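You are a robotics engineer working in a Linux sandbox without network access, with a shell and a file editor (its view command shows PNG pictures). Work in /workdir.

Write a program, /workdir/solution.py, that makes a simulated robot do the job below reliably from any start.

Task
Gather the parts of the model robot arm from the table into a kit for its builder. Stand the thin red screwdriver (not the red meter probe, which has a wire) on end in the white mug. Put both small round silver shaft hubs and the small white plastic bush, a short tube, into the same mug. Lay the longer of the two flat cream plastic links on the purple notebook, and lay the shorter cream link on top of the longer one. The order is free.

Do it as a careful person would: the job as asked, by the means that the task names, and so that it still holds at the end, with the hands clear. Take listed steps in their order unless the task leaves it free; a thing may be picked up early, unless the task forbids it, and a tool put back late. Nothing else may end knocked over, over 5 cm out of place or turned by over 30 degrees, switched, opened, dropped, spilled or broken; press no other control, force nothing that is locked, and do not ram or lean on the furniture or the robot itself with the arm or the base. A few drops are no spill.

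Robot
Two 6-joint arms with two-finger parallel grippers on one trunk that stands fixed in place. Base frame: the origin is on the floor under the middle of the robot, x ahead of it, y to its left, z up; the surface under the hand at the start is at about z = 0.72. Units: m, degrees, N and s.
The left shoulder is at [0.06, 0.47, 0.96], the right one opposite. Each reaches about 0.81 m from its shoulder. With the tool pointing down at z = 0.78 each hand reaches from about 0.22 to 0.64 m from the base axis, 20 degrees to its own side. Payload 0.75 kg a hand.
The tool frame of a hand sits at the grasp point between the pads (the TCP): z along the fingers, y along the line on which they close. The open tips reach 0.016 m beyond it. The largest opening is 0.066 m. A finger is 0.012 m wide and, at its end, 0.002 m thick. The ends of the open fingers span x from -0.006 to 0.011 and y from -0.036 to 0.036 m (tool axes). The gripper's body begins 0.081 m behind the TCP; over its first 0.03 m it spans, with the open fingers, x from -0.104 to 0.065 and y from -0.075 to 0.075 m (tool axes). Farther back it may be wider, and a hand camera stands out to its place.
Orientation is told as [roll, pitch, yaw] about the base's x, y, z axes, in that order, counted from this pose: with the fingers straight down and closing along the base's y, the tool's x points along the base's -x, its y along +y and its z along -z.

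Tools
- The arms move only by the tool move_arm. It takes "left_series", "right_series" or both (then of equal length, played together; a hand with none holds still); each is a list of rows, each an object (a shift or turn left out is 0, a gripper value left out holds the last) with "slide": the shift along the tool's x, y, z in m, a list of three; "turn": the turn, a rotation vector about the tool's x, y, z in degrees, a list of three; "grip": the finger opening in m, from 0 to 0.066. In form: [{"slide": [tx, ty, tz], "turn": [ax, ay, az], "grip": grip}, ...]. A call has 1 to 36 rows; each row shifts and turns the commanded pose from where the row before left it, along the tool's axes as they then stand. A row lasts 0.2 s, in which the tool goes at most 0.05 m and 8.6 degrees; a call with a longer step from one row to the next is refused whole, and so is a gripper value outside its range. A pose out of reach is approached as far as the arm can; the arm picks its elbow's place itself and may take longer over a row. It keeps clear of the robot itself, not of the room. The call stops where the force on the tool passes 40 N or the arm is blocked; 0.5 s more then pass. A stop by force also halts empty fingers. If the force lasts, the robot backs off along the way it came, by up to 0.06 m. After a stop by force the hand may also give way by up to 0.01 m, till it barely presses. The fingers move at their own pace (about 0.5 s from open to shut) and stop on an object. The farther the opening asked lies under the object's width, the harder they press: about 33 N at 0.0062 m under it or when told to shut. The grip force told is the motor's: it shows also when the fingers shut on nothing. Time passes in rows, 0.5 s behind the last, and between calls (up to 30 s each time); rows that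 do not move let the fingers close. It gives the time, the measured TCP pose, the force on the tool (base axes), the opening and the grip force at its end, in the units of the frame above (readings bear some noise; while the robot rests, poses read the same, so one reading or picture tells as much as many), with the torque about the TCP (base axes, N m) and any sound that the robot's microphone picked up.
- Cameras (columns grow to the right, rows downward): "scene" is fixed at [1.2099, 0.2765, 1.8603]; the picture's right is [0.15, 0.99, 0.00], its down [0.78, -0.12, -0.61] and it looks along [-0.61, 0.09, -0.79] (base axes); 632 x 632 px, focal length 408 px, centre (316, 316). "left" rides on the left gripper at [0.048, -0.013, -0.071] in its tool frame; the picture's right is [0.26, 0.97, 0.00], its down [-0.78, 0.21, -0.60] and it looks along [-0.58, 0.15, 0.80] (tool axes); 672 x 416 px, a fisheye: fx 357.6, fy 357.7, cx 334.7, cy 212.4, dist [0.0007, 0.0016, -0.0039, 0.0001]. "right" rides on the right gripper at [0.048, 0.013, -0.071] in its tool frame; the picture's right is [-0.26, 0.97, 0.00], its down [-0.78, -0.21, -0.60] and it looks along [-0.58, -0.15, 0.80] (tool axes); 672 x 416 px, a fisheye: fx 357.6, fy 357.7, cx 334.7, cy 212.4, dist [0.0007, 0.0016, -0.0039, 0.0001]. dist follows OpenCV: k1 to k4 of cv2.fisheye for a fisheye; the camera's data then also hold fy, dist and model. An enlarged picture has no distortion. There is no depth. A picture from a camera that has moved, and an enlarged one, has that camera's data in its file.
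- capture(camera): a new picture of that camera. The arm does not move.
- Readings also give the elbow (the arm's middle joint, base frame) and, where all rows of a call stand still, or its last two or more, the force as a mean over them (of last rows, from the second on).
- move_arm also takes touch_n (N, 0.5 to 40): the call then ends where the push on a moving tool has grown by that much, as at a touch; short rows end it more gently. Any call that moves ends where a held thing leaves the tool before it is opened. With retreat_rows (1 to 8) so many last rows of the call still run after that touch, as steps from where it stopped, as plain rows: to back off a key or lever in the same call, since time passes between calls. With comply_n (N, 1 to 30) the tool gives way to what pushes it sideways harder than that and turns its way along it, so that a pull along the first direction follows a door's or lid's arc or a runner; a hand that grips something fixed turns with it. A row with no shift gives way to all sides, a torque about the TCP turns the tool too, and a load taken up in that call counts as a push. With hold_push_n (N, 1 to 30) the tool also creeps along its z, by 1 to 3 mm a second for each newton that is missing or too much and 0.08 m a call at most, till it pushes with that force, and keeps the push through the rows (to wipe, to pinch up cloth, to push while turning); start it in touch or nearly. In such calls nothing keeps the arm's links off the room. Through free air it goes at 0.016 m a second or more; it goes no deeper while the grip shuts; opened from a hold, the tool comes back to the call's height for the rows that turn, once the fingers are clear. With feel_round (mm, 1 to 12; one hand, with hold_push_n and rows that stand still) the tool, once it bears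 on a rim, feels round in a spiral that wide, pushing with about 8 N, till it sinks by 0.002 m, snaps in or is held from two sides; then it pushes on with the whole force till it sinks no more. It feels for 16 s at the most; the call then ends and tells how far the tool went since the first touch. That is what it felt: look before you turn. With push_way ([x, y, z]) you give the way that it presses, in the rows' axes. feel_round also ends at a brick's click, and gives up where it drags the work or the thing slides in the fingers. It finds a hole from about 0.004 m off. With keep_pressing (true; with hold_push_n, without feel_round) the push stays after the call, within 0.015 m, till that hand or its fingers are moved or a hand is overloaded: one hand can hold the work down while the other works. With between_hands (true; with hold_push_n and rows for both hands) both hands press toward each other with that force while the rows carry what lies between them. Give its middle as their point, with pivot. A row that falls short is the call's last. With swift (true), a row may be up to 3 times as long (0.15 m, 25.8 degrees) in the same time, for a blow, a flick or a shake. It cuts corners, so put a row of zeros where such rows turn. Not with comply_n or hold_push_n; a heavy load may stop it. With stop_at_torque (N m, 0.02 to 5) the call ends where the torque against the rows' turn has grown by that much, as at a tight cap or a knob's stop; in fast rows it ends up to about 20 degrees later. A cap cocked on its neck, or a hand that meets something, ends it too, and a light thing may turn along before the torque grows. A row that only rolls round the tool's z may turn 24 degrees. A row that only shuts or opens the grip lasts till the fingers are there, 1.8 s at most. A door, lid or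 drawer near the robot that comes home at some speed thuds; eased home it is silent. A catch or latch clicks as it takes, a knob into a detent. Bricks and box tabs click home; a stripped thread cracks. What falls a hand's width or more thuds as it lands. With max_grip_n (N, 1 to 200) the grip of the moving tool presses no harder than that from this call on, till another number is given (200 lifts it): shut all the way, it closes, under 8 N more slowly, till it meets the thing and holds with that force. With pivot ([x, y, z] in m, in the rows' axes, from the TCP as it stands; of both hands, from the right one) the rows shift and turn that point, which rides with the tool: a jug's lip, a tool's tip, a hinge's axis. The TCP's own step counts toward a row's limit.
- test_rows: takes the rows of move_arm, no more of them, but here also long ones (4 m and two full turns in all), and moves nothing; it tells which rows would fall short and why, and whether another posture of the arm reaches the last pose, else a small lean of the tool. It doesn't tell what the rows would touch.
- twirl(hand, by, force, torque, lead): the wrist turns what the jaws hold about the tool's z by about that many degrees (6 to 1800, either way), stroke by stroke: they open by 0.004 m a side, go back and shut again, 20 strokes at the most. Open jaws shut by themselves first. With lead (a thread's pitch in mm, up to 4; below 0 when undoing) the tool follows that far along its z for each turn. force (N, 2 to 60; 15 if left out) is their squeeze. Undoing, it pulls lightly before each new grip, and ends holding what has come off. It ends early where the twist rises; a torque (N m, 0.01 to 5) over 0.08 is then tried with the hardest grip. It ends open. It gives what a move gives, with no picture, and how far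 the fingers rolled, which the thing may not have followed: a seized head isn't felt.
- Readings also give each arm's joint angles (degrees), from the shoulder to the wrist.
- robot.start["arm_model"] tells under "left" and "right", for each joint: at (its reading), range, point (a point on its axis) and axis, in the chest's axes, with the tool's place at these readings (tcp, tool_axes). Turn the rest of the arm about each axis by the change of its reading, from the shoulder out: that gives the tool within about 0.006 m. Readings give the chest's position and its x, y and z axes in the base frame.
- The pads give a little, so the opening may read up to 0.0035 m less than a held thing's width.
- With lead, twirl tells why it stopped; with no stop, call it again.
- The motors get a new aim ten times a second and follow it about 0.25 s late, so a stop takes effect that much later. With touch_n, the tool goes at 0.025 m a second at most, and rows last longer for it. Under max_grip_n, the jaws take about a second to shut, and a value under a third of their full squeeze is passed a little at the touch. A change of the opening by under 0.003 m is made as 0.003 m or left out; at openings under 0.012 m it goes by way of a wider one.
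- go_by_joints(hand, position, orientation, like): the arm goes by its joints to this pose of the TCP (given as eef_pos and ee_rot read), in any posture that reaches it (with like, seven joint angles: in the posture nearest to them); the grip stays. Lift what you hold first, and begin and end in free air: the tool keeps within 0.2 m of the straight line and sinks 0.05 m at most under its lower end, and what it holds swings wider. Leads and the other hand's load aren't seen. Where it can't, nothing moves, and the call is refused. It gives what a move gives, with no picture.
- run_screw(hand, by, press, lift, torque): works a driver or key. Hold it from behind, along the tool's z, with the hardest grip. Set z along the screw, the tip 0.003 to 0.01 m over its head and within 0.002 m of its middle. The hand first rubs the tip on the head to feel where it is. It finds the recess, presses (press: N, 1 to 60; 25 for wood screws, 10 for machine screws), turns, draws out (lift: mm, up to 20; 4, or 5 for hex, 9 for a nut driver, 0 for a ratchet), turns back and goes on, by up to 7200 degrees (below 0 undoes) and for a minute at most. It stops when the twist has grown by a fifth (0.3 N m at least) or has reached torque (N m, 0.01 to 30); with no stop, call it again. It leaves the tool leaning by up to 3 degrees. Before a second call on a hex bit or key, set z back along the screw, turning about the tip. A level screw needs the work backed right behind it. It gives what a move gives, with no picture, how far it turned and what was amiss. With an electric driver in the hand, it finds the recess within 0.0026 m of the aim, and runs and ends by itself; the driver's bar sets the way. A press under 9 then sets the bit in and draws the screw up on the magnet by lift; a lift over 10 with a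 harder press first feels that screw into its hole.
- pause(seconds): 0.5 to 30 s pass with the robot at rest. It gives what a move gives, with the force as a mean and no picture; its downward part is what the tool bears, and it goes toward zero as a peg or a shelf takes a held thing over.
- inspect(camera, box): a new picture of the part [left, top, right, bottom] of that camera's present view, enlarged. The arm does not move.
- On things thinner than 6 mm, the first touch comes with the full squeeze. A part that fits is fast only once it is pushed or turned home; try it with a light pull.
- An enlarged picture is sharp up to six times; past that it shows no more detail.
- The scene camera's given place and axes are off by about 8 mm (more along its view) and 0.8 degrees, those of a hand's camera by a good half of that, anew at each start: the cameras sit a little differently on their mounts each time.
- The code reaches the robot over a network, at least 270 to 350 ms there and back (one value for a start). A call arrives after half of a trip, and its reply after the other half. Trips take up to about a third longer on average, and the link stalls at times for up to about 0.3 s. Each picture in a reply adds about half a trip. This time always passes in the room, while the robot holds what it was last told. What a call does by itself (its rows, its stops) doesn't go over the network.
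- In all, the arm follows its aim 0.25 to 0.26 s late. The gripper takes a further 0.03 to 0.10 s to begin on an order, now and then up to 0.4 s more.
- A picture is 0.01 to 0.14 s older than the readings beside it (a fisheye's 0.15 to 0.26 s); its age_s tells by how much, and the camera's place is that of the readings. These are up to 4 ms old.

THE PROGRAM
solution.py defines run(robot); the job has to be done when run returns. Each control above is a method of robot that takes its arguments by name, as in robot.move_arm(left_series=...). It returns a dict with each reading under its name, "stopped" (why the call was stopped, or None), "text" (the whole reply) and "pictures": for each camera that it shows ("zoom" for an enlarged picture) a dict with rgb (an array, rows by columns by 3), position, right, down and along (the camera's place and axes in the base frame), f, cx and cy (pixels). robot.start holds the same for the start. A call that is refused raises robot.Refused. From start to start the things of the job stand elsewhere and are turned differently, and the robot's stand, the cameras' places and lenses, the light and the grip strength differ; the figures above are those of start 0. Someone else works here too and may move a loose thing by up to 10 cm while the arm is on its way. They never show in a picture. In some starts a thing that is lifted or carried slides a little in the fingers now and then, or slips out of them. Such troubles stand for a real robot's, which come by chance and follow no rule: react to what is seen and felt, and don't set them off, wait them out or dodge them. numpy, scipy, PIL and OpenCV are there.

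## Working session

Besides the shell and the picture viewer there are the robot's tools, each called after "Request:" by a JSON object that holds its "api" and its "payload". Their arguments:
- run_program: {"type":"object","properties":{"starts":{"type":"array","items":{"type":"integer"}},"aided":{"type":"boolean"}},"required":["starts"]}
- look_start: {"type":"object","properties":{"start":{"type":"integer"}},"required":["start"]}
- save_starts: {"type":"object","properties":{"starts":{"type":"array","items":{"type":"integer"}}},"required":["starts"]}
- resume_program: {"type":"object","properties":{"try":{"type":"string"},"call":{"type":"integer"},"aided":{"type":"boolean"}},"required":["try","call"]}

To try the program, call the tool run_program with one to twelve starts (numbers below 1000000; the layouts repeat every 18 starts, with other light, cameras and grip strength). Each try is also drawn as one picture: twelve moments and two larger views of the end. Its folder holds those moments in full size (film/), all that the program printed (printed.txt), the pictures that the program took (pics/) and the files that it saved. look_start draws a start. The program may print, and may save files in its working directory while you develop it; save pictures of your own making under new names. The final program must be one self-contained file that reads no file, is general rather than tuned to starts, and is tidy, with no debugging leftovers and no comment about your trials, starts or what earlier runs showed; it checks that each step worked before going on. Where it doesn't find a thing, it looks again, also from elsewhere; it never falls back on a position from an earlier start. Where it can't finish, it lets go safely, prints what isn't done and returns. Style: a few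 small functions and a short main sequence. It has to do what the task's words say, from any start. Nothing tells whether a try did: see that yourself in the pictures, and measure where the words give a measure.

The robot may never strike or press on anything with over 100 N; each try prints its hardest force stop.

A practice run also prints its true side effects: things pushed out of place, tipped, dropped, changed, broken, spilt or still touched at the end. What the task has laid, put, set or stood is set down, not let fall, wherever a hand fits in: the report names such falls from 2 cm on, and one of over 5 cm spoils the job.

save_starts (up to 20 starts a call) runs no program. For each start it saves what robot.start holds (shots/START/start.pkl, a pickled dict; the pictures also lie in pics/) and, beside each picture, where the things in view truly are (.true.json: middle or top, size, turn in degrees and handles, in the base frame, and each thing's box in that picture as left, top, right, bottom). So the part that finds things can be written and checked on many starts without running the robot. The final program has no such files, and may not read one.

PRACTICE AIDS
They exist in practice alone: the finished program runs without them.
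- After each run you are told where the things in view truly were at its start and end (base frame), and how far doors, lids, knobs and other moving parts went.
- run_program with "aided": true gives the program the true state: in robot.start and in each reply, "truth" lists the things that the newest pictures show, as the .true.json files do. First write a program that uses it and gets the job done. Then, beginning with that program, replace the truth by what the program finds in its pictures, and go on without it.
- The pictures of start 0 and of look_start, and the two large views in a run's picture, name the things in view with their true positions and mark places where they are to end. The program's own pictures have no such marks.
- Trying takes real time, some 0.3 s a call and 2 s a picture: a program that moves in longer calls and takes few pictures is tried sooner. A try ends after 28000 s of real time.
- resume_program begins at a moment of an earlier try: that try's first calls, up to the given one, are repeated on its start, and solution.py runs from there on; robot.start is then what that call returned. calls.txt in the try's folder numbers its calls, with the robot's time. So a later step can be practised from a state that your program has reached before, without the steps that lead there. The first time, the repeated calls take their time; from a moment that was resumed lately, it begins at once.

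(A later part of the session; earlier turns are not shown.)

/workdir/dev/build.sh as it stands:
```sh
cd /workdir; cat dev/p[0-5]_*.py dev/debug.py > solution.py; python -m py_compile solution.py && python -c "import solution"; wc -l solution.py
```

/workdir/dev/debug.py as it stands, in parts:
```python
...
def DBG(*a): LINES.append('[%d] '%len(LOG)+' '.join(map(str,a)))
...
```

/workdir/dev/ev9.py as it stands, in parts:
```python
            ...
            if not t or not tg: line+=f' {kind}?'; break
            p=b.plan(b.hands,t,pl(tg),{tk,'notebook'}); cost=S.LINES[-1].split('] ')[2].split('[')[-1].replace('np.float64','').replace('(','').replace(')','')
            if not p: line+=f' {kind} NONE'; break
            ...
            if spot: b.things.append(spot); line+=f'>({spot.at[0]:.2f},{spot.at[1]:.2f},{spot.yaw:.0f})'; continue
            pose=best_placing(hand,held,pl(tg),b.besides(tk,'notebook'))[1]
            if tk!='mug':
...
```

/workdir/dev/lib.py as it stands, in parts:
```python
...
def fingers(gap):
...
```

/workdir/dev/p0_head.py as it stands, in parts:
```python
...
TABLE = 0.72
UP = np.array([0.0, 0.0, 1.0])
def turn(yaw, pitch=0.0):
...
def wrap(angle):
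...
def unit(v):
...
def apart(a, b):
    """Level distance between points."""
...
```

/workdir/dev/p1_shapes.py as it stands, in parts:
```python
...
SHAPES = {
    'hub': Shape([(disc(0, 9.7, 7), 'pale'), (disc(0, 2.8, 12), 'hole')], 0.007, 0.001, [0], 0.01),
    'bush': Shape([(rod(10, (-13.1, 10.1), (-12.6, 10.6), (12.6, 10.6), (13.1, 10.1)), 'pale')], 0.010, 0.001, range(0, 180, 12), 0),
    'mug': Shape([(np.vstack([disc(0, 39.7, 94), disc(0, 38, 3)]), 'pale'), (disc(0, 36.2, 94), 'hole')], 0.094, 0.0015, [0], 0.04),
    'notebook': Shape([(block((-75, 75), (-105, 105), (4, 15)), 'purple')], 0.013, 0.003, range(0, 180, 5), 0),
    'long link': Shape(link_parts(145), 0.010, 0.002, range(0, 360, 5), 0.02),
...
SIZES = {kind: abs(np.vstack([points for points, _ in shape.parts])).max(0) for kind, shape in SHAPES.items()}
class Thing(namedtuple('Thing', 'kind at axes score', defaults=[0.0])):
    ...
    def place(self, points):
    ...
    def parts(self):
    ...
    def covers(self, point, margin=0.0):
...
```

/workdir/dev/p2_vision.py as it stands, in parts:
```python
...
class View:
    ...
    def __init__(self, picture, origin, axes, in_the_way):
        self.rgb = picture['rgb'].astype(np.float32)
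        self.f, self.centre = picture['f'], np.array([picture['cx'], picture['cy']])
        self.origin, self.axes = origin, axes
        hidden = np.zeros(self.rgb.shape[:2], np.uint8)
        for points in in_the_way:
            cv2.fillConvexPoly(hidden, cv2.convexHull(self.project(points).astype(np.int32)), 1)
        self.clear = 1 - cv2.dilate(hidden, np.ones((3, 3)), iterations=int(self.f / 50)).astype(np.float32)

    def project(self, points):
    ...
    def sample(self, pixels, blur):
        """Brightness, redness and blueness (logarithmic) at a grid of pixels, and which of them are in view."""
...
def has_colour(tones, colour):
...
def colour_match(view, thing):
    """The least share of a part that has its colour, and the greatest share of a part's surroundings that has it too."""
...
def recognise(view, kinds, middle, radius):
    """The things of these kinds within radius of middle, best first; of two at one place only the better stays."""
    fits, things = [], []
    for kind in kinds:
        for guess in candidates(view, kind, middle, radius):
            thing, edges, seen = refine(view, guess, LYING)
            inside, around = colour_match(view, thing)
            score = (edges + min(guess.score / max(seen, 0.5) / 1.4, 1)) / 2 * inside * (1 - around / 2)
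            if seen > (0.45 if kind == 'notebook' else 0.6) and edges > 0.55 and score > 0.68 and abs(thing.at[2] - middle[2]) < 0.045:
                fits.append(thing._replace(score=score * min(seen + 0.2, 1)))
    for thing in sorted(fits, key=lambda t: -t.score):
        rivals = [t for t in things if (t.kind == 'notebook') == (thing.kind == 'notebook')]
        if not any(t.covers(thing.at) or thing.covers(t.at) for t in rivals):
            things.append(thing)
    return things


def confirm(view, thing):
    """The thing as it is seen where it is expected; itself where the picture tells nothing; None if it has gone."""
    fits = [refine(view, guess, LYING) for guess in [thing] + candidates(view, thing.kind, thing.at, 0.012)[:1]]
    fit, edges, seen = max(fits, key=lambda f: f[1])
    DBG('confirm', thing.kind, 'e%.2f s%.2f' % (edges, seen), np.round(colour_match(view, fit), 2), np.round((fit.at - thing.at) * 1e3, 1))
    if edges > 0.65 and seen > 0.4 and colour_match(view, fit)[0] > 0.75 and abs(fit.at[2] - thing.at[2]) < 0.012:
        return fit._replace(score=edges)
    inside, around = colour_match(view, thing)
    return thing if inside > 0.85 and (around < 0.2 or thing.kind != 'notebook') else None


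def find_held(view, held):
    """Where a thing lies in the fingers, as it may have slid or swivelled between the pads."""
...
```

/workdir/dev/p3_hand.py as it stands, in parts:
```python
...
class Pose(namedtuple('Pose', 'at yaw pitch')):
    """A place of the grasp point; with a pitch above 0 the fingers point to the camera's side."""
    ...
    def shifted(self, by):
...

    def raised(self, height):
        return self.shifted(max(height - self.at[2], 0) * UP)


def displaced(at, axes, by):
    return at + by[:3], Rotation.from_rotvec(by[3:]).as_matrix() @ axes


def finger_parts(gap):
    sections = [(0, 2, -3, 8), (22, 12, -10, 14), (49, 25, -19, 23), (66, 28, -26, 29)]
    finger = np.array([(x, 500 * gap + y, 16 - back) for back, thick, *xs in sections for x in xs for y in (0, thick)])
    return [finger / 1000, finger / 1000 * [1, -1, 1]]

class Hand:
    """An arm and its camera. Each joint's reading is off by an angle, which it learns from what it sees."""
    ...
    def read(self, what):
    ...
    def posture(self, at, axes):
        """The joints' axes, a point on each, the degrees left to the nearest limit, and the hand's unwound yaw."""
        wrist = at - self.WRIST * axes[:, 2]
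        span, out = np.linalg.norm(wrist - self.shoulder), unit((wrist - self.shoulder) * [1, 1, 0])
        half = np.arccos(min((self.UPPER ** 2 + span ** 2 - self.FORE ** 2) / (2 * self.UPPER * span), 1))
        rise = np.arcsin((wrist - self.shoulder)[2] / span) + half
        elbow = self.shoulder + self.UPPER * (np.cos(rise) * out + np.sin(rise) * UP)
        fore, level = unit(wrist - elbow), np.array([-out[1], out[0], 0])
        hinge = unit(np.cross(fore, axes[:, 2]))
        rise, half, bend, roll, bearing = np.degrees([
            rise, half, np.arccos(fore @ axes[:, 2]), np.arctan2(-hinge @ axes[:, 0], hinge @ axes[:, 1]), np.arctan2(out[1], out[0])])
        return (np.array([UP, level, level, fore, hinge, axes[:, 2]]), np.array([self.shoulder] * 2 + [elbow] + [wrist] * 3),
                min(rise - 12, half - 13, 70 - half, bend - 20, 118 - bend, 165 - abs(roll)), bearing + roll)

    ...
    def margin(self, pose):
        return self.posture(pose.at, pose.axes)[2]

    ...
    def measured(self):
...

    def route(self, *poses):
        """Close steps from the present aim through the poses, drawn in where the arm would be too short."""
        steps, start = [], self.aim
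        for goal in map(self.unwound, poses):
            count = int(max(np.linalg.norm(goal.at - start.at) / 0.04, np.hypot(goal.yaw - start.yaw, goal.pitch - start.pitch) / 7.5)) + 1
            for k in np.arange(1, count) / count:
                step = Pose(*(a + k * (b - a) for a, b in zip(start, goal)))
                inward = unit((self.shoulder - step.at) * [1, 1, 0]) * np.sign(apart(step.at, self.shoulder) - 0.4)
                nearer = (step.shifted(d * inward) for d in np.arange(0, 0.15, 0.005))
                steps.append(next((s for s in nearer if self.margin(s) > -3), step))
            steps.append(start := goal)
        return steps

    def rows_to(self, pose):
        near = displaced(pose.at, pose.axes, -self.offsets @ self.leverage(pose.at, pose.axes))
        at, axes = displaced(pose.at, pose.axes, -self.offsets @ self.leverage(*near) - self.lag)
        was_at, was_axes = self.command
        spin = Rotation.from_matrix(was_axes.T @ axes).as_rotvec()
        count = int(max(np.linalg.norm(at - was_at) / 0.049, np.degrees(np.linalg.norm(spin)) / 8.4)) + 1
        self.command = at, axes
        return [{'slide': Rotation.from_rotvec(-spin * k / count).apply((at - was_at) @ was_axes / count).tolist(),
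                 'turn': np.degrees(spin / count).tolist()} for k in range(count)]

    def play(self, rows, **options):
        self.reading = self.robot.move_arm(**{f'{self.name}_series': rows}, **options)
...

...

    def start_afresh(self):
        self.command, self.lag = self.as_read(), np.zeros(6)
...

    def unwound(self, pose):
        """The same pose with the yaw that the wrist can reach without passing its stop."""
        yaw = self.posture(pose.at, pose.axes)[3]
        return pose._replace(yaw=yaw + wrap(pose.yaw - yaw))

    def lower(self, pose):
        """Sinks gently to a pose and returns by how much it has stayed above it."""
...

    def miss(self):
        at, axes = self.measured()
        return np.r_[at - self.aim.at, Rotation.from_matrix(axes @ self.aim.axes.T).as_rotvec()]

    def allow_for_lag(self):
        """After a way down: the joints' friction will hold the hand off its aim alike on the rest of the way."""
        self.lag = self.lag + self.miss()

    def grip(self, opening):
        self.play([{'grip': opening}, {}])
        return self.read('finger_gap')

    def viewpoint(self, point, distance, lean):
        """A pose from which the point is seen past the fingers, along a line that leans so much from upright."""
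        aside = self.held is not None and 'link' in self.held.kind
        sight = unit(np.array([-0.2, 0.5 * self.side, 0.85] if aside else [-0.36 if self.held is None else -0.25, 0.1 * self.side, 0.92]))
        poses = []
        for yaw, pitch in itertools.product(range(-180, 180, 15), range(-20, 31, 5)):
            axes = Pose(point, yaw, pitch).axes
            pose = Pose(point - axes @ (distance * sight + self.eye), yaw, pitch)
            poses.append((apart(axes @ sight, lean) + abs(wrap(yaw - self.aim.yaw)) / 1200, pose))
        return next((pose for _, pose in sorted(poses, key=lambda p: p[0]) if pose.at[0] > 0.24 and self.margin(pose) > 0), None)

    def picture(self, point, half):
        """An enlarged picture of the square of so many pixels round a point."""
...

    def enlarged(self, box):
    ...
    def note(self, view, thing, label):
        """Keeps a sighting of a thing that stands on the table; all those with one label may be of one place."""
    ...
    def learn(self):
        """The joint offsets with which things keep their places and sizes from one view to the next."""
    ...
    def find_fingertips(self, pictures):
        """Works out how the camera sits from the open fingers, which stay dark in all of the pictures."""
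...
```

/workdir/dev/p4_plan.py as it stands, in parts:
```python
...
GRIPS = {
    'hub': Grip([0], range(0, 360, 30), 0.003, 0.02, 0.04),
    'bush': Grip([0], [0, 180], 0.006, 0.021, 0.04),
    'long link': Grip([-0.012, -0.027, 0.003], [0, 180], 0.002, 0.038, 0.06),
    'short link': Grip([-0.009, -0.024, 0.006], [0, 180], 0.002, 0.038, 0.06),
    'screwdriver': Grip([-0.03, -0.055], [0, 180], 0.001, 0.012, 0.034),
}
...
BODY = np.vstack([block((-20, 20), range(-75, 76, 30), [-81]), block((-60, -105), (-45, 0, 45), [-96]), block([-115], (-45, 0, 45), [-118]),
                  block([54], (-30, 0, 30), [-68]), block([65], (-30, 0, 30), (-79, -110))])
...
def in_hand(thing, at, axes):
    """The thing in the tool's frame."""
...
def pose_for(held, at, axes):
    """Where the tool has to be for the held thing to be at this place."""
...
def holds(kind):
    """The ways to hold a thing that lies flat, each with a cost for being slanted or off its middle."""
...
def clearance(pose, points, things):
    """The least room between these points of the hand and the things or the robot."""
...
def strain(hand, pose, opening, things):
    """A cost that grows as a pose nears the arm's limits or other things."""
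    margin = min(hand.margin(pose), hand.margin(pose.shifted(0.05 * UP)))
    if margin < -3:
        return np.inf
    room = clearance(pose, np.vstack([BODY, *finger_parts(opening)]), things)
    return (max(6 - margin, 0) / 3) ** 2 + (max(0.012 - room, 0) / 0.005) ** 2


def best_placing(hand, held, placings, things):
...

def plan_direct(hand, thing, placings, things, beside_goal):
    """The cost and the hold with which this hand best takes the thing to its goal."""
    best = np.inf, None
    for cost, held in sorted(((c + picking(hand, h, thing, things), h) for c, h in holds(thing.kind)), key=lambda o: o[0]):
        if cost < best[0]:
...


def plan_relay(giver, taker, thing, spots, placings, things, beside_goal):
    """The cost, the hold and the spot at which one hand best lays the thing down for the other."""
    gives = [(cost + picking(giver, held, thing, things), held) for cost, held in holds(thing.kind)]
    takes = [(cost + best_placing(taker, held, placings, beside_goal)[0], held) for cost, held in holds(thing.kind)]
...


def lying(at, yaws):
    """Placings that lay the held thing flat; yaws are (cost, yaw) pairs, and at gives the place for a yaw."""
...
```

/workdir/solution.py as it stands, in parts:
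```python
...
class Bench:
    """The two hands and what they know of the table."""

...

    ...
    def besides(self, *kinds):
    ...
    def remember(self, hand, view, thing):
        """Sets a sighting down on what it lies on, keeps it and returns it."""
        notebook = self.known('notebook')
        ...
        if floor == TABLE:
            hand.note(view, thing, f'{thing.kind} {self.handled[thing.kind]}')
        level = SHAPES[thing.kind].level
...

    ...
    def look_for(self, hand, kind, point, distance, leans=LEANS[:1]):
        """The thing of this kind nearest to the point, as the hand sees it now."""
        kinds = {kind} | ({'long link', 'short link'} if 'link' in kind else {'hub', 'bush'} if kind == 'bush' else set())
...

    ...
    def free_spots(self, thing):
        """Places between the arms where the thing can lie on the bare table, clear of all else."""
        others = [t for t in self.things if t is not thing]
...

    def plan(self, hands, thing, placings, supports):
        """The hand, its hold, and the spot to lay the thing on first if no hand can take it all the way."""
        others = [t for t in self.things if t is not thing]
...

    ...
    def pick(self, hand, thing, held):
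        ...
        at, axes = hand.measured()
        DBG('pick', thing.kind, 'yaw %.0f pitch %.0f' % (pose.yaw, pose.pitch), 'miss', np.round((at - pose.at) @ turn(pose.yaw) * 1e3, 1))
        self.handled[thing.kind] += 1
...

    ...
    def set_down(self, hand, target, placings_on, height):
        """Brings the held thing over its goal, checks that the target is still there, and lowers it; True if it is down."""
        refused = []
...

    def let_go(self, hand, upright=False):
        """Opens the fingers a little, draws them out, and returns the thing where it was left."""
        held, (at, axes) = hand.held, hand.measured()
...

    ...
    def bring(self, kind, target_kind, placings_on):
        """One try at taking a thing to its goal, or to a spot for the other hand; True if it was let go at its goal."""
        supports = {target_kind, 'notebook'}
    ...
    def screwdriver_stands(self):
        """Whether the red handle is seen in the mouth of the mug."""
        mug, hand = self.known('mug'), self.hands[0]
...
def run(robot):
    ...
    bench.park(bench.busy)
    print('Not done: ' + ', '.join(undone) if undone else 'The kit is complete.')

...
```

```bash
cd /workdir; mkdir -p dev/old1; cp dev/p[0-5]_*.py dev/old1/; python - <<'E'
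import re
p='dev/p3_hand.py'; s=open(p).read()

s=s.replace('''    def raised(self, height):
        return self.shifted(max(height - self.at[2], 0) * UP)

''','''    def raised(self, height):
        return self.shifted(max(height - self.at[2], 0) * UP)


Frame = namedtuple('Frame', 'at axes')
Posture = namedtuple('Posture', 'directions points fold margin yaw')


class Slipped(Exception):
    """The held thing has left the fingers."""

''')
s=s.replace('''        """The joints' axes, a point on each, the degrees left to the nearest limit, and the hand's unwound yaw."""''',
'''        """The joints' axes, a point on each, the elbow's fold, the degrees left to a limit, and the unwound yaw.

        An arm that is too straight counts as a limit: its joints' friction then reads as a large force.
        """''')
s=s.replace('''        return (np.array([UP, level, level, fore, hinge, axes[:, 2]]), np.array([self.shoulder] * 2 + [elbow] + [wrist] * 3),
                min(rise - 12, half - 13, 70 - half, bend - 20, 118 - bend, 165 - abs(roll)), bearing + roll)''',
'''        return Posture(np.array([UP, level, level, fore, hinge, axes[:, 2]]), np.array([self.shoulder] * 2 + [elbow] + [wrist] * 3),
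                       half, min(rise - 12, half - 20, 70 - half, bend - 20, 118 - bend, 165 - abs(roll)), bearing + roll)''')
s=s.replace("return self.posture(pose.at, pose.axes)[2]","return self.posture(pose.at, pose.axes).margin")
a=s.index('    def route(self'); b=s.index('    def rows_to(')
s=s[:a]+'''    def drawn_in(self, pose):
        """The pose, nearer to the shoulder if the arm would be too straight there."""
        reach = pose.at - self.WRIST * pose.axes[:, 2] - self.shoulder
        return pose.shifted(min(np.sqrt(0.56 ** 2 - reach[2] ** 2) - apart(reach, UP), 0) * unit(reach * [1, 1, 0]))

    def route(self, start, goal, pace=0.035):
        """Close steps between two poses; the wrist goes straight, so that all of them are within reach."""
        start, goal = self.unwound(start), self.unwound(goal)
        first, last = (np.r_[p.at - self.WRIST * p.axes[:, 2], p.pitch * turn(p.yaw)[:, 1], p.yaw] for p in (start, goal))
        folding = self.posture(start.at, start.axes).fold - self.posture(goal.at, goal.axes).fold
        count = int(max(np.linalg.norm((last - first)[:3]) / pace, np.linalg.norm((last - first)[3:]) / 7.5, abs(folding) / 2.5)) + 1
        steps = []
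        for way in np.linspace(first, last, count + 1)[1:]:
            axes = Rotation.from_rotvec(way[3:6], degrees=True).as_matrix() @ Pose(0, way[6], 0).axes
            steps.append(Frame(way[:3] + self.WRIST * axes[:, 2], axes))
        return steps

'''+s[b:]
a=s.index('    def play(self'); b=s.index('    def start_afresh')
s=s[:a]+'''    def play(self, rows):
        self.reading = self.robot.move_arm(**{f'{self.name}_series': rows})
        return not self.reading['stopped']

    def move(self, *poses, pace=0.035):
        """Goes through the poses; False if it was stopped or fell short, and then the aim is where the hand is."""
        steps = [step for start, goal in zip((self.aim, *poses), poses) for step in self.route(start, goal, pace)]
        rows, self.aim = [row for step in steps for row in self.rows_to(step)], self.unwound(poses[-1])
        arrived = all(self.play(rows[i:i + 36]) for i in range(0, len(rows), 36)) and np.linalg.norm(self.miss()[:3]) < 0.04
        if not arrived:
            DBG('STOP', self.name, str(self.reading['stopped'])[:70], np.round(self.miss() * 1e3, 1), self.read('joint angles'))
            self.start_afresh()
        if self.held and (self.read('finger_gap') if arrived else self.grip(0)) < 0.003:
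            raise Slipped
        return arrived

'''+s[b:]
s=s.replace("yaw = self.posture(pose.at, pose.axes)[3]","yaw = self.posture(pose.at, pose.axes).yaw")
a=s.index('    def lower(self'); b=s.index('    def grip(self')
s=s[:a]+'''    def miss(self):
        at, axes = self.measured()
        return np.r_[at - self.aim.at, Rotation.from_matrix(axes @ self.aim.axes.T).as_rotvec()]

    def sink(self, pose):
        """Comes down slowly to a pose, and takes what friction holds the hand off it into account from then on."""
        arrived = self.move(pose, pace=0.008)
        if arrived:
            self.lag = self.lag + self.miss()
        return arrived

    def lower(self, pose):
        """Sinks to a pose in short stages, until something holds it up; returns how far above the pose it is."""
        for height in np.arange(0.015, self.aim.at[2] - pose.at[2] - 0.008, 0.02)[::-1]:
            lag = self.lag
            if not self.sink(pose.shifted(height * UP)) or self.miss()[2] > 0.007:
                self.lag = lag
                break
            DBG('  stage', height, np.round(self.miss() * 1e3, 1))
        else:
            self.move(pose, pace=0.005)
        return self.measured()[0][2] - pose.at[2]

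'''+s[b:]
a=s.index('    def viewpoint(self'); b=s.index('    def picture(self')
s=s[:a]+'''    def viewpoint(self, point, distance, lean, yaw):
        """A pose, turned near to yaw, from which the point is seen past the fingers along a line that leans so much."""
        aside = self.held is not None and 'link' in self.held.kind
        sight = unit(np.array([-0.2, 0.5 * self.side, 0.85] if aside else [-0.36 if self.held is None else -0.25, 0.1 * self.side, 0.92]))
        poses = []
        for change, pitch in itertools.product(range(-180, 180, 15), range(-20, 31, 5)):
            axes = Pose(point, yaw + change, pitch).axes
            pose = Pose(point - axes @ (distance * sight + self.eye), yaw + change, pitch)
            poses.append((apart(axes @ sight, lean) + abs(change) / 900, pose))
        return next((pose for _, pose in sorted(poses, key=lambda p: p[0]) if pose.at[0] > 0.24 and self.margin(pose) > 1), None)

'''+s[b:]
open(p,'w').write(s)

p='dev/p4_plan.py'; s=open(p).read()
s=s.replace('''    margin = min(hand.margin(pose), hand.margin(pose.shifted(0.05 * UP)))
    if margin < -3:
        return np.inf''','''    margin = min(hand.margin(pose), hand.margin(pose.shifted(0.05 * UP)))
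    if margin < -3:
        return np.inf''')
s=s.replace("return (max(6 - margin, 0) / 3) ** 2 +","return (max(3 - margin, 0) / 2) ** 2 +")
s=s.replace('''def plan_direct(hand, thing, placings,''','''def plan_direct(hand, thing, ways, placings,''').replace("for c, h in holds(thing.kind))","for c, h in ways)")
s=s.replace('''def plan_relay(giver, taker, thing, spots,''','''def plan_relay(giver, taker, thing, ways, spots,''')
s=s.replace("held) for cost, held in holds(thing.kind)]","held) for cost, held in ways]")
open(p,'w').write(s)

p='dev/p2_vision.py'; s=open(p).read()
s=s.replace('''        hidden = np.zeros(self.rgb.shape[:2], np.uint8)
        for points in in_the_way:
            cv2.fillConvexPoly(hidden, cv2.convexHull(self.project(points).astype(np.int32)), 1)
        self.clear = 1 - cv2.dilate(hidden, np.ones((3, 3)), iterations=int(self.f / 50)).astype(np.float32)
''','''        self.clear = np.ones(self.rgb.shape[:2], np.float32)
        self.hide(in_the_way, int(self.f / 50))

    def hide(self, parts, margin):
        hidden = np.zeros(self.clear.shape, np.uint8)
        for points in parts:
            cv2.fillConvexPoly(hidden, cv2.convexHull(self.project(points).astype(np.int32)), 1)
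        self.clear *= 1 - cv2.dilate(hidden, np.ones((3, 3)), iterations=margin)
''')
s=s.replace('''    if edges > 0.65 and seen > 0.4 and colour_match(view, fit)[0] > 0.75 and abs(fit.at[2] - thing.at[2]) < 0.012:
        return fit._replace(score=edges)''','''    colour = colour_match(view, fit)[0]
    if (edges > 0.65 and seen > 0.4 and colour > 0.75 or edges > 0.8 and seen > 0.12 and colour > 0.5) and abs(fit.at[2] - thing.at[2]) < 0.012:
        return fit._replace(score=edges)''')
open(p,'w').write(s)
E
cat > dev/p5_job.py <<'E'


# ---- Looking round and doing the job ----

SURVEY = [(0.32, 0.40), (0.48, 0.40), (0.48, 0.24), (0.32, 0.24), (0.32, 0.08), (0.48, 0.08)]
FARTHER = [(0.40, -0.04), (0.40, 0.16), (0.40, 0.32), (0.36, 0.54), (0.52, 0.54), (0.60, 0.36), (0.58, 0.18)]
LEANS = [(0.08, 0), (0.02, 0.3), (0.02, -0.3)]
GRID = np.dstack([*np.meshgrid(np.arange(0.2, 0.6, 0.005), np.arange(-0.3, 0.3, 0.005), indexing='ij'), np.full((80, 120), TABLE)])
SMALL, LINKS = ('hub', 'bush'), ('long link', 'short link')
GOALS = {'hub': ('mug', into_mug), 'bush': ('mug', into_mug), 'screwdriver': ('mug', upright_in),
         'long link': ('notebook', on_notebook), 'short link': ('long link', on_link)}
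TRIES = 12


class NotFound(Exception):
    """A thing is seen nowhere."""


class Bench:
    """The two hands and what they know of the table."""

    def __init__(self, robot):
        self.hands = [Hand(robot, 'right', -1), Hand(robot, 'left', 1)]
        self.things, self.tall, self.doubted, self.handled = [], [], [], Counter()
        self.holds = {kind: list(holds(kind)) for kind in GRIPS}
        self.bare = np.zeros(GRID.shape[:2], bool)
        self.busy = self.hands[1]

    def other(self, hand):
        return self.hands[hand is self.hands[0]]

    def known(self, kind):
        return max((t for t in self.things if t.kind == kind), key=lambda t: t.score, default=None)

    def forget(self, thing, score=np.inf):
        """Drops the sightings of its kind at this thing's place and, where there is only one such thing, the poorer ones elsewhere."""
        self.things = [t for t in self.things if t.kind != thing.kind or apart(t.at, thing.at) > 0.025 and (t.kind == 'hub' or t.score > score)]

    def remember(self, hand, view, thing):
        """Sets a sighting down on what it lies on, keeps it and returns it."""
        notebook = self.known('notebook')
        floor = TABLE
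        if notebook and thing.kind not in ('notebook', 'mug') and notebook.covers(thing.at):
            floor += SIZES['notebook'][2]
        if thing.kind in LINKS and thing.at[2] - floor > 0.003 + 0.015 * np.linalg.norm(thing.at - view.origin):
            floor = thing.at[2]
        if floor == TABLE:
            hand.note(view, thing, f'{thing.kind} {self.handled[thing.kind]}')
        level = SHAPES[thing.kind].level
        ray = thing.at + level * thing.axes[:, 2] - view.origin
        thing = thing._replace(at=view.origin + ray * (floor + level - view.origin[2]) / ray[2] - level * UP, axes=turn(thing.yaw))
        self.forget(thing, thing.score + 0.05 if np.linalg.norm(ray) > 0.33 else np.inf)
        self.things.append(thing)
        self.bare |= thing.distance(GRID) < 0.015
        return thing

    def park(self, hand):
        self.travel(hand, Pose(np.array([0.3, 0.42 * hand.side, 1.03]), 0, 0))

    def travel(self, hand, goal):
        """Goes to the goal over the things on the way, and no higher than needed; the other hand makes room first."""
        if self.busy is not hand:
            self.park(self.busy)
            self.busy = hand
        points = np.vstack([BODY, *finger_parts(hand.read('finger_gap')), *(p for p, _ in (hand.held.parts() if hand.held else []))])
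        clear = lambda step: clearance(step, points, self.things + self.tall) > 0.03 and step.at[2] + (points @ step.axes[2]).min() > TABLE + 0.05
        for pace in (0.035, 0.02, 0.01):
            for height in np.arange(TABLE + 0.08, 1.03, 0.02):
                way = [hand.drawn_in(pose.raised(height)) for pose in (hand.aim, goal)]
                if all(map(clear, [way[0], *hand.route(*way)])):
                    break
            if hand.move(*way, goal, pace=pace):
                return True
        return False

    def take_picture(self, hand, point, distance, lean=LEANS[0], yaw=None):
        pose = hand.viewpoint(point, distance, lean, hand.aim.yaw if yaw is None else yaw)
        if pose is None:
            return None
        if hand.held is None and hand.read('finger_gap') < 0.06:
            hand.grip(0.066)
        self.travel(hand, pose)
        if hand.held is None:
            return hand.enlarged([185, 0, 485, 300]) if distance > 0.3 else hand.picture(point, 150)
        return hand.picture(point, 190)

    def study(self, hand, picture, kinds, height=TABLE):
        """Keeps and returns the things of these kinds that a picture shows within reach and outside the mug."""
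        view = hand.view(picture)
        ray = view.ray(np.array(view.clear.shape) / 2)
        middle = view.origin + ray * (height - view.origin[2]) / min(ray[2], -0.3)
        tones, seen = view.sample(view.project(GRID), 2)
        self.bare |= seen & has_colour(tones, 'wood')
        found = []
        for thing in sorted(recognise(view, kinds, middle, 0.55 * np.linalg.norm(middle - view.origin)), key=lambda t: t.kind in GRIPS):
            mug, far = self.known('mug'), min(apart(h.shoulder, thing.at) for h in self.hands) > 0.69
            if thing.kind not in GRIPS or not (far or mug and mug.covers(thing.at)):
                found.append(self.remember(hand, view, thing))
        return found

    def survey(self):
        for hand in self.hands:
            pictures = [self.take_picture(hand, np.array([x, hand.side * y, TABLE]), 0.38) for x, y in SURVEY]
            pictures = [picture for picture in pictures if picture]
            hand.find_fingertips(pictures)
            before = list(self.things), self.bare.copy()
            for _ in range(2):
                self.things, self.bare, hand.sightings = list(before[0]), before[1].copy(), []
                for picture in pictures:
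                    self.study(hand, picture, SHAPES)
                hand.learn()
            DBG(hand.name, 'eye', np.round(hand.eye_error * 1e3, 1), 'offsets', np.round(np.degrees(hand.offsets), 1))
        DBG('known', *(f'{t.kind} {np.round(t.at[:2], 3)} {t.score:.2f};' for t in self.things))

    def look_for(self, hand, kind, point, distance, lean=LEANS[0], yaw=None, expected=None):
        """The thing of this kind nearest to the point, as the hand sees it now."""
        picture = self.take_picture(hand, point, distance, lean, yaw)
        if picture is None:
            return None
        kinds = LINKS if kind in LINKS else SMALL if kind in SMALL else [kind]
        found = [t for t in self.study(hand, picture, kinds, min(point[2], TABLE + 0.03) if kind != 'mug' else TABLE) if t.kind == kind]
        if not found and expected:
            seen = confirm(hand.view(picture), expected)
            found = [self.remember(hand, hand.view(picture), seen)] if seen and seen is not expected else []
        if found:
            hand.learn()
        return min(found, key=lambda t: apart(t.at, point), default=None)

    def search(self, kind, hands, near):
        """Looks round the place where a thing was last, from several sides, and then all over the table."""
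        spots = [(hand, np.array([x, hand.side * y, TABLE])) for hand in hands for x, y in SURVEY + FARTHER]
        spots.sort(key=lambda spot: (spot[0] is not hands[0], apart(spot[1], near)))
        looks = [(lean, (hands[0], np.r_[near[:2], TABLE])) for lean in LEANS] + list(itertools.product(LEANS, spots))
        for lean, (hand, point) in looks:
            DBG('search', kind, hand.name, np.round(point[:2], 2))
            if thing := self.look_for(hand, kind, point, 0.36, lean):
                return thing
        raise NotFound(kind)

    def find(self, kind):
        return self.known(kind) or self.search(kind, self.hands, np.array([0.4, -0.2]))

    def look_again(self, hand, thing, yaw=None):
        """The thing as this hand sees it now, or as it is found after a search."""
        self.forget(thing)
        distance = {'notebook': 0.36, 'mug': 0.28}.get(thing.kind, 0.25)
        seen = self.look_for(hand, thing.kind, thing.at + SHAPES[thing.kind].level * UP, distance, yaw=yaw, expected=thing)
        return seen or self.search(thing.kind, [hand] if hand.held else [hand, self.other(hand)], thing.at)

    def free_spots(self, thing):
        """Places between the arms where the thing can lie on the bare table, clear of all else."""
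        others = [t for t in self.things if t is not thing]
        free = cv2.distanceTransform(cv2.morphologyEx(self.bare.astype(np.uint8), cv2.MORPH_CLOSE, np.ones((3, 3))), cv2.DIST_L2, 3) * 0.005
        free = np.min([free] + [t.distance(GRID) for t in others], axis=0)
        spine = np.outer(np.linspace(-1, 1, 7), [max(SIZES[thing.kind][0] - SIZES[thing.kind][1], 0), 0, 0])
        spots = []
        for x, y, yaw in itertools.product(np.arange(0.28, 0.47, 0.02), np.arange(-0.12, 0.13, 0.03), range(0, 360, 30)):
            spot = Thing(thing.kind, np.array([x, y, TABLE]), turn(yaw))
            cells = np.round((spot.place(spine) - GRID[0, 0])[:, :2] / 0.005).astype(int)
            room = free[tuple(cells.T)].min() - SIZES[thing.kind][1]
            if room > 0.004:
                spots.append(spot._replace(score=(max(0.03 - room, 0) / 0.012) ** 2))
        return sorted(spots, key=lambda s: s.score + 5 * abs(s.at[1]))[:150]

    def plan(self, hands, thing, target):
        """The hand, its hold, and the spot to lay the thing on first if no hand can take it all the way."""
        ways, placings = self.holds[thing.kind], GOALS[thing.kind][1](target)
        others = [t for t in self.things if t is not thing]
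        beside_goal = [t for t in others if t.kind not in (target.kind, 'notebook')]
        plans = [(*plan_direct(hand, thing, ways, placings, others, beside_goal), None, hand) for hand in hands]
        if min(plan[0] for plan in plans) > 6:
            for giver in hands:
                cost, held, spot = plan_relay(giver, self.other(giver), thing, ways, self.free_spots(thing), placings, others, beside_goal)
                plans.append((cost + 2, held, spot, giver))
        cost, held, spot, hand = min(plans, key=lambda plan: plan[0])
        DBG('plan', thing.kind, np.round(thing.at, 3), round(thing.yaw), [round(float(p[0]), 1) for p in plans], hand.name, spot and (np.round(spot.at[:2], 2), round(spot.yaw)))
        return (hand, held, spot) if cost < np.inf else None

    def glance(self, hand, thing):
        """The thing as it is seen from close by, or None if it seems to have gone; at one place that is believed once only."""
        picture = hand.picture(thing.place(SHAPES[thing.kind].level * UP), 110 if thing.kind in SMALL else 200)
        if hand.held and hand.held.kind not in SMALL:
            hand.held = find_held(hand.view(picture, hide_held=False), hand.held)
        if hand.held and hand.held.kind == thing.kind:
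            return thing
        view = hand.view(picture)
        seen = confirm(view, thing)
        if seen is None and not any(t.kind == thing.kind and apart(t.at, thing.at) < 0.012 for t in self.doubted):
            DBG('DOUBT', thing.kind)
            self.doubted.append(thing)
            return None
        return thing if seen is None or seen is thing else self.remember(hand, view, seen)

    def hover(self, hand, pose, thing):
        return self.glance(hand, thing) if self.travel(hand, pose.shifted(0.025 * UP)) and hand.sink(pose) else None

    def pick(self, hand, thing, held):
        grip = GRIPS[thing.kind]
        hand.grip(grip.opening)
        thing = self.hover(hand, pose_for(held, thing.at, thing.axes).shifted(0.04 * UP), thing)
        if thing is None:
            return False
        pose = pose_for(held, thing.at, thing.axes)
        above = hand.lower(pose)
        at, axes = hand.measured()
        DBG('pick', thing.kind, 'yaw %.0f pitch %.0f' % (pose.yaw, pose.pitch), 'miss', np.round((at - pose.at) @ turn(pose.yaw) * 1e3, 1))
        self.handled[thing.kind] += 1
        if above < 0.004 and abs(hand.grip(0) - grip.width) < 0.007:
            hand.held = held._replace(at=in_hand(thing, at, axes).at * [1, 0, 1])
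            self.forget(thing)
        else:
            DBG('MISSED', above, hand.read('finger_gap'))
            self.holds[thing.kind] = [(cost + (way is held), way) for cost, way in self.holds[thing.kind]]
            hand.grip(grip.opening)
        hand.move(hand.aim.shifted(0.04 * UP), pace=0.02)
        return hand.held is not None

    def set_down(self, hand, target, placings_on):
        """Brings the held thing over its goal, checks that the target is still there, and lowers it; True if it is down."""
        height = (0.06 if hand.held.kind in SMALL else 0.12) if target.kind == 'mug' else 0.04
        refused = []

        def choose(place):
            placings = lambda held: [(cost + 9 * sum(abs(wrap(pose.yaw - yaw)) < 40 for yaw in refused), pose) for cost, pose in placings_on(place)(held)]
            return best_placing(hand, hand.held, placings, [t for t in self.things if t.kind not in (target.kind, 'notebook')])[1]

        for _ in range(5):
            pose = choose(target)
            if pose is None:
                return False
            seen = self.hover(hand, pose.shifted(height * UP), target)
            if seen and (pose := choose(seen)) and apart(pose.at, hand.aim.at) < 0.02 and abs(wrap(pose.yaw - hand.aim.yaw)) < 12:
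                above = hand.lower(pose)
                DBG('place', hand.held.kind, 'yaw %.0f pitch %.0f' % (pose.yaw, pose.pitch), 'miss', np.round((hand.measured()[0] - pose.at) * 1e3, 1), hand.read('finger_gap'))
                if above < 0.01 + 0.005 * len(refused) and (target.kind != 'mug' or self.glance(hand, seen)):
                    return True
                refused.append(pose.yaw)
                hand.move(pose.shifted(height * UP), pace=0.02)
                seen = None
            target = seen or (target if target.kind == hand.held.kind else self.look_again(hand, target))
        return False

    def let_go(self, hand):
        """Opens the fingers a little, draws them out, and returns the thing where it was left."""
        held, (at, axes) = hand.held, hand.measured()
        hand.held = None
        hand.grip(GRIPS[held.kind].width + (0.003 if held.kind in SMALL else 0.016))
        hand.move(hand.aim.shifted(0.06 * (unit(UP - axes[:, 2]) if held.kind == 'screwdriver' else UP)), pace=0.02)
        return Thing(held.kind, at + axes @ held.at, turn(Thing(held.kind, at, axes @ held.axes).yaw), 1.0)

    def lay_at(self, hand, spot):
        if not self.set_down(hand, spot, lambda s: lying(lambda yaw: s.at, [(0, s.yaw)])):
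            pose = pose_for(hand.held, spot.at, spot.axes)
            self.travel(hand, pose.shifted(0.04 * UP))
            hand.lower(pose)
        self.things.append(self.let_go(hand))

    def carry(self, hand, thing, target, spot):
        """Takes the held thing to its goal; else lays it on the spot, or back. True if it was let go at its goal."""
        try:
            if spot is None and self.set_down(hand, target, GOALS[thing.kind][1]):
                left = self.let_go(hand)
                if thing.kind in LINKS:
                    self.things.append(left)
                return True
        except NotFound:
            pass
        self.lay_at(hand, spot or thing)
        return False

    def bring(self, kind):
        """One try at taking a thing to its goal, or to a spot for the other hand; True if it was let go at its goal."""
        expected, target = self.find(kind), self.find(GOALS[kind][0])
        plan = self.plan(self.hands, expected, target)
        if plan is None:
            self.look_again(min(self.hands, key=lambda hand: apart(hand.shoulder, expected.at)), expected)
            return False
        hand, held, spot = plan
        if spot is None:
            was, target = target, self.look_again(hand, target)
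            if self.busy is not hand or apart(was.at, target.at) > 0.025:
                return False
        thing = self.look_again(hand, expected, pose_for(held, expected.at, expected.axes).yaw)
        plan = self.busy is hand and apart(thing.at, expected.at) < 0.025 and self.plan([hand], thing, target)
        try:
            return bool(plan) and self.pick(hand, thing, plan[1]) and self.carry(hand, thing, target, plan[2])
        except Slipped:
            place, hand.held = hand.measured()[0], None
            DBG('SLIPPED', kind, np.round(place, 3))
            self.things.append(Thing(kind, np.r_[place[:2], TABLE], np.eye(3), 1.0))
            return False

    def long_link_lies(self):
        link, notebook = self.find('long link'), self.find('notebook')
        ends = link.place(np.outer([-0.05, 0.05], [1, 0, 0]))
        return all(notebook.covers(end) for end in ends) and abs(link.at[2] - TABLE - SIZES['notebook'][2]) < 0.008

    def short_link_lies(self):
        balance, boss = self.find('short link').place([-0.009, 0, 0]), self.find('long link').place([-0.0475, 0, 0.017])
        DBG('balance', np.round((balance - boss) * 1e3, 1))
        return apart(balance, boss) < 0.011 and abs(balance[2] - boss[2]) < 0.008

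    def screwdriver_stands(self):
        """Whether the red handle is seen in the mouth of the mug."""
        hand = self.busy
        self.tall = [self.known('mug')._replace(at=self.known('mug').at + 0.06 * UP)]
        picture = self.take_picture(hand, self.known('mug').at + 0.095 * UP, 0.29)
        if not picture:
            return False
        mug = (self.study(hand, picture, ['mug']) or [self.known('mug')])[0]
        grid, tones, seen = hand.view(picture).plan(mug.at + 0.095 * UP, 0.045, 0.001)
        red = (seen & has_colour(tones, 'red') & (apart(grid, mug.at) < 0.042)).sum()
        DBG('red', red)
        return red > 40


def put_in_mug(bench, kind):
    return any(bench.bring(kind) and (kind in SMALL or bench.screwdriver_stands()) for _ in range(TRIES))


def stack_links(bench):
    for _ in range(2 * TRIES):
        if not bench.long_link_lies():
            if bench.bring('long link'):
                bench.look_again(bench.busy, bench.known('notebook'))
                bench.look_again(bench.busy, bench.known('long link'))
        elif bench.short_link_lies():
            return True
        elif bench.bring('short link'):
            bench.look_again(bench.busy, bench.known('short link'))
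    return False


def run(robot):
    bench = Bench(robot)
    bench.survey()
    undone = []
    for step in ('hub', 'hub', 'bush', 'links', 'screwdriver'):
        try:
            if not (stack_links(bench) if step == 'links' else put_in_mug(bench, step)):
                undone.append(step)
        except NotFound as missing:
            undone.append(f'{step} (no {missing} seen)')
    bench.park(bench.busy)
    print('Not done: ' + ', '.join(undone) if undone else 'The kit is complete.')
E
sh dev/build.sh
python - <<'E'
s=open('/workdir/dev/ev9.py').read()
s=s.replace("p=b.plan(b.hands,t,pl(tg),{tk,'notebook'})","p=b.plan(b.hands,t,tg)").replace("b.besides(tk,'notebook')","[q for q in b.things if q.kind not in (tk,'notebook')]")
open('/workdir/dev/ev9.py','w').write(s)
E
(python dev/ev9.py 0 1 2 3 4 5 6 7 8 > /tmp/a.txt &  python dev/ev9.py 9 10 11 12 13 14 15 16 17 > /tmp/b.txt; wait); cat /tmp/a.txt /tmp/b.txt
```

```text
1018 solution.py
0: | hub r-0 0.0 | hub r10 0.0 | bus r-0 0.0 | lon l30 1.0 y120 | sho l20 0.5 y0 | scr l-0 5.3>(0.30,0.00,90) | scr r40 3.3 1s
1: | hub r-0 0.0 | hub r-0 0.0 | bus r-0 0.0 | lon r30 1.0 y75 | sho l-0 3.5>(0.32,0.00,-90) | sho r30 1.4 y15 | scr l-0 5.3>(0.30,0.00,90) | scr r40 3.3 2s
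2: | hub r-0 0.0 | hub r-0 0.0 | bus r-0 0.0 | lon r-40 5.2 y75 | sho l-0 2.5>(0.38,0.03,90) | sho r20 0.4 y0 | scr l-0 5.3>(0.36,0.03,90) | scr r40 3.2 2s
3: | hub r-0 0.0 | hub r-0 0.0 | bus r10 2.6 | lon l-0 2.2>(0.32,0.00,90) | lon r-0 0.2 y-105 | sho r40 5.1 y30 | scr l10 14.3>(0.46,0.03,0) | scr r40 3.3 2s
4: | hub r-0 0.0 | hub r-0 0.0 | bus r-0 0.0 | lon l40 2.6 y105 | sho l40 1.7 y0 | scr l-0 5.3>(0.30,0.03,90) | scr r40 3.2 1s
5: | hub r10 0.0 | hub r-0 0.0 | bus r-0 0.0 | lon l40 1.8 y60 | sho l-20 2.8 y-15 | scr l-0 5.3>(0.30,0.00,90) | scr r40 3.3 1s
6: | hub r-0 0.0 | hub r-0 0.0 | bus r40 2.1 | lon r30 1.0 y-60 | sho l-0 2.2>(0.32,0.03,90) | sho r-0 0.1 y0 | scr l-0 5.3>(0.30,0.00,90) | scr r40 3.3 2s
7: | hub r20 0.3 | hub r-0 0.2 | bus r10 0.1 | lon l40 4.9 y-135 | sho l40 1.7 y0 | scr l-0 5.3>(0.44,0.06,30) | scr r40 3.2 1s
8: | hub r-0 0.0 | hub r-0 0.0 | bus r-0 0.0 | lon l-40 3.4 y105 | sho l30 1.2 y0 | scr l-0 5.3>(0.30,0.00,90) | scr r40 3.3 1s
9: | hub r-0 0.0 | hub r-0 0.0 | bus r-0 0.0 | lon l40 1.7 y-120 | sho l20 5.0 y-30 | scr l-0 5.3>(0.30,0.00,90) | scr r40 3.3 1s
10: | hub r-0 0.0 | hub r-0 0.0 | bus r-0 0.0 | lon l30 1.0 y-60 | sho l-20 1.6 y0 | scr l-0 5.3>(0.36,0.03,90) | scr r40 3.3 1s
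11: | hub r-0 0.0 | hub r-0 0.0 | bus r-0 0.0 | lon r-30 3.5 y90 | sho l-0 2.1>(0.32,0.00,90) | sho r-0 0.0 y0 | scr l-0 5.3>(0.30,0.00,90) | scr r40 3.3 2s
12: | hub r20 0.3 | hub r-0 0.0 | bus r-0 0.0 | lon l40 1.7 y-120 | sho l-0 2.9>(0.30,0.09,-90) | sho r20 0.9 y0 | scr l-0 5.3>(0.30,0.00,90) | scr r40 3.3 2s
13: | hub r20 0.3 | hub r20 0.3 | bus r10 0.0 | lon l20 0.5 y-75 | sho l10 0.2 y0 | scr l-0 5.3>(0.30,0.00,90) | scr r40 3.3 1s
14: | hub r20 0.3 | hub r20 0.3 | bus r10 0.7 | lon l40 2.9 y150 | sho l30 2.0 y0 | scr l-0 5.3>(0.44,0.09,30) | scr r40 3.2 1s
15: | hub r-0 0.0 | hub r10 0.0 | bus r-0 0.0 | lon l40 3.4 y30 | sho l40 1.6 y0 | scr l-0 5.3>(0.36,0.06,90) | scr r40 3.2 1s
16: | hub r-0 0.0 | hub r-0 0.0 | bus r-0 0.0 | lon l30 1.1 y-120 | sho l40 5.0 y135 | scr l-0 5.3>(0.30,0.03,90) | scr r40 3.3 1s
17: | hub r30 0.7 | hub r-0 0.0 | bus r-0 0.0 | lon r30 1.4 y-30 | sho l40 1.7 y0 | scr l-0 5.3>(0.30,0.00,90) | scr r40 3.3 1s
```

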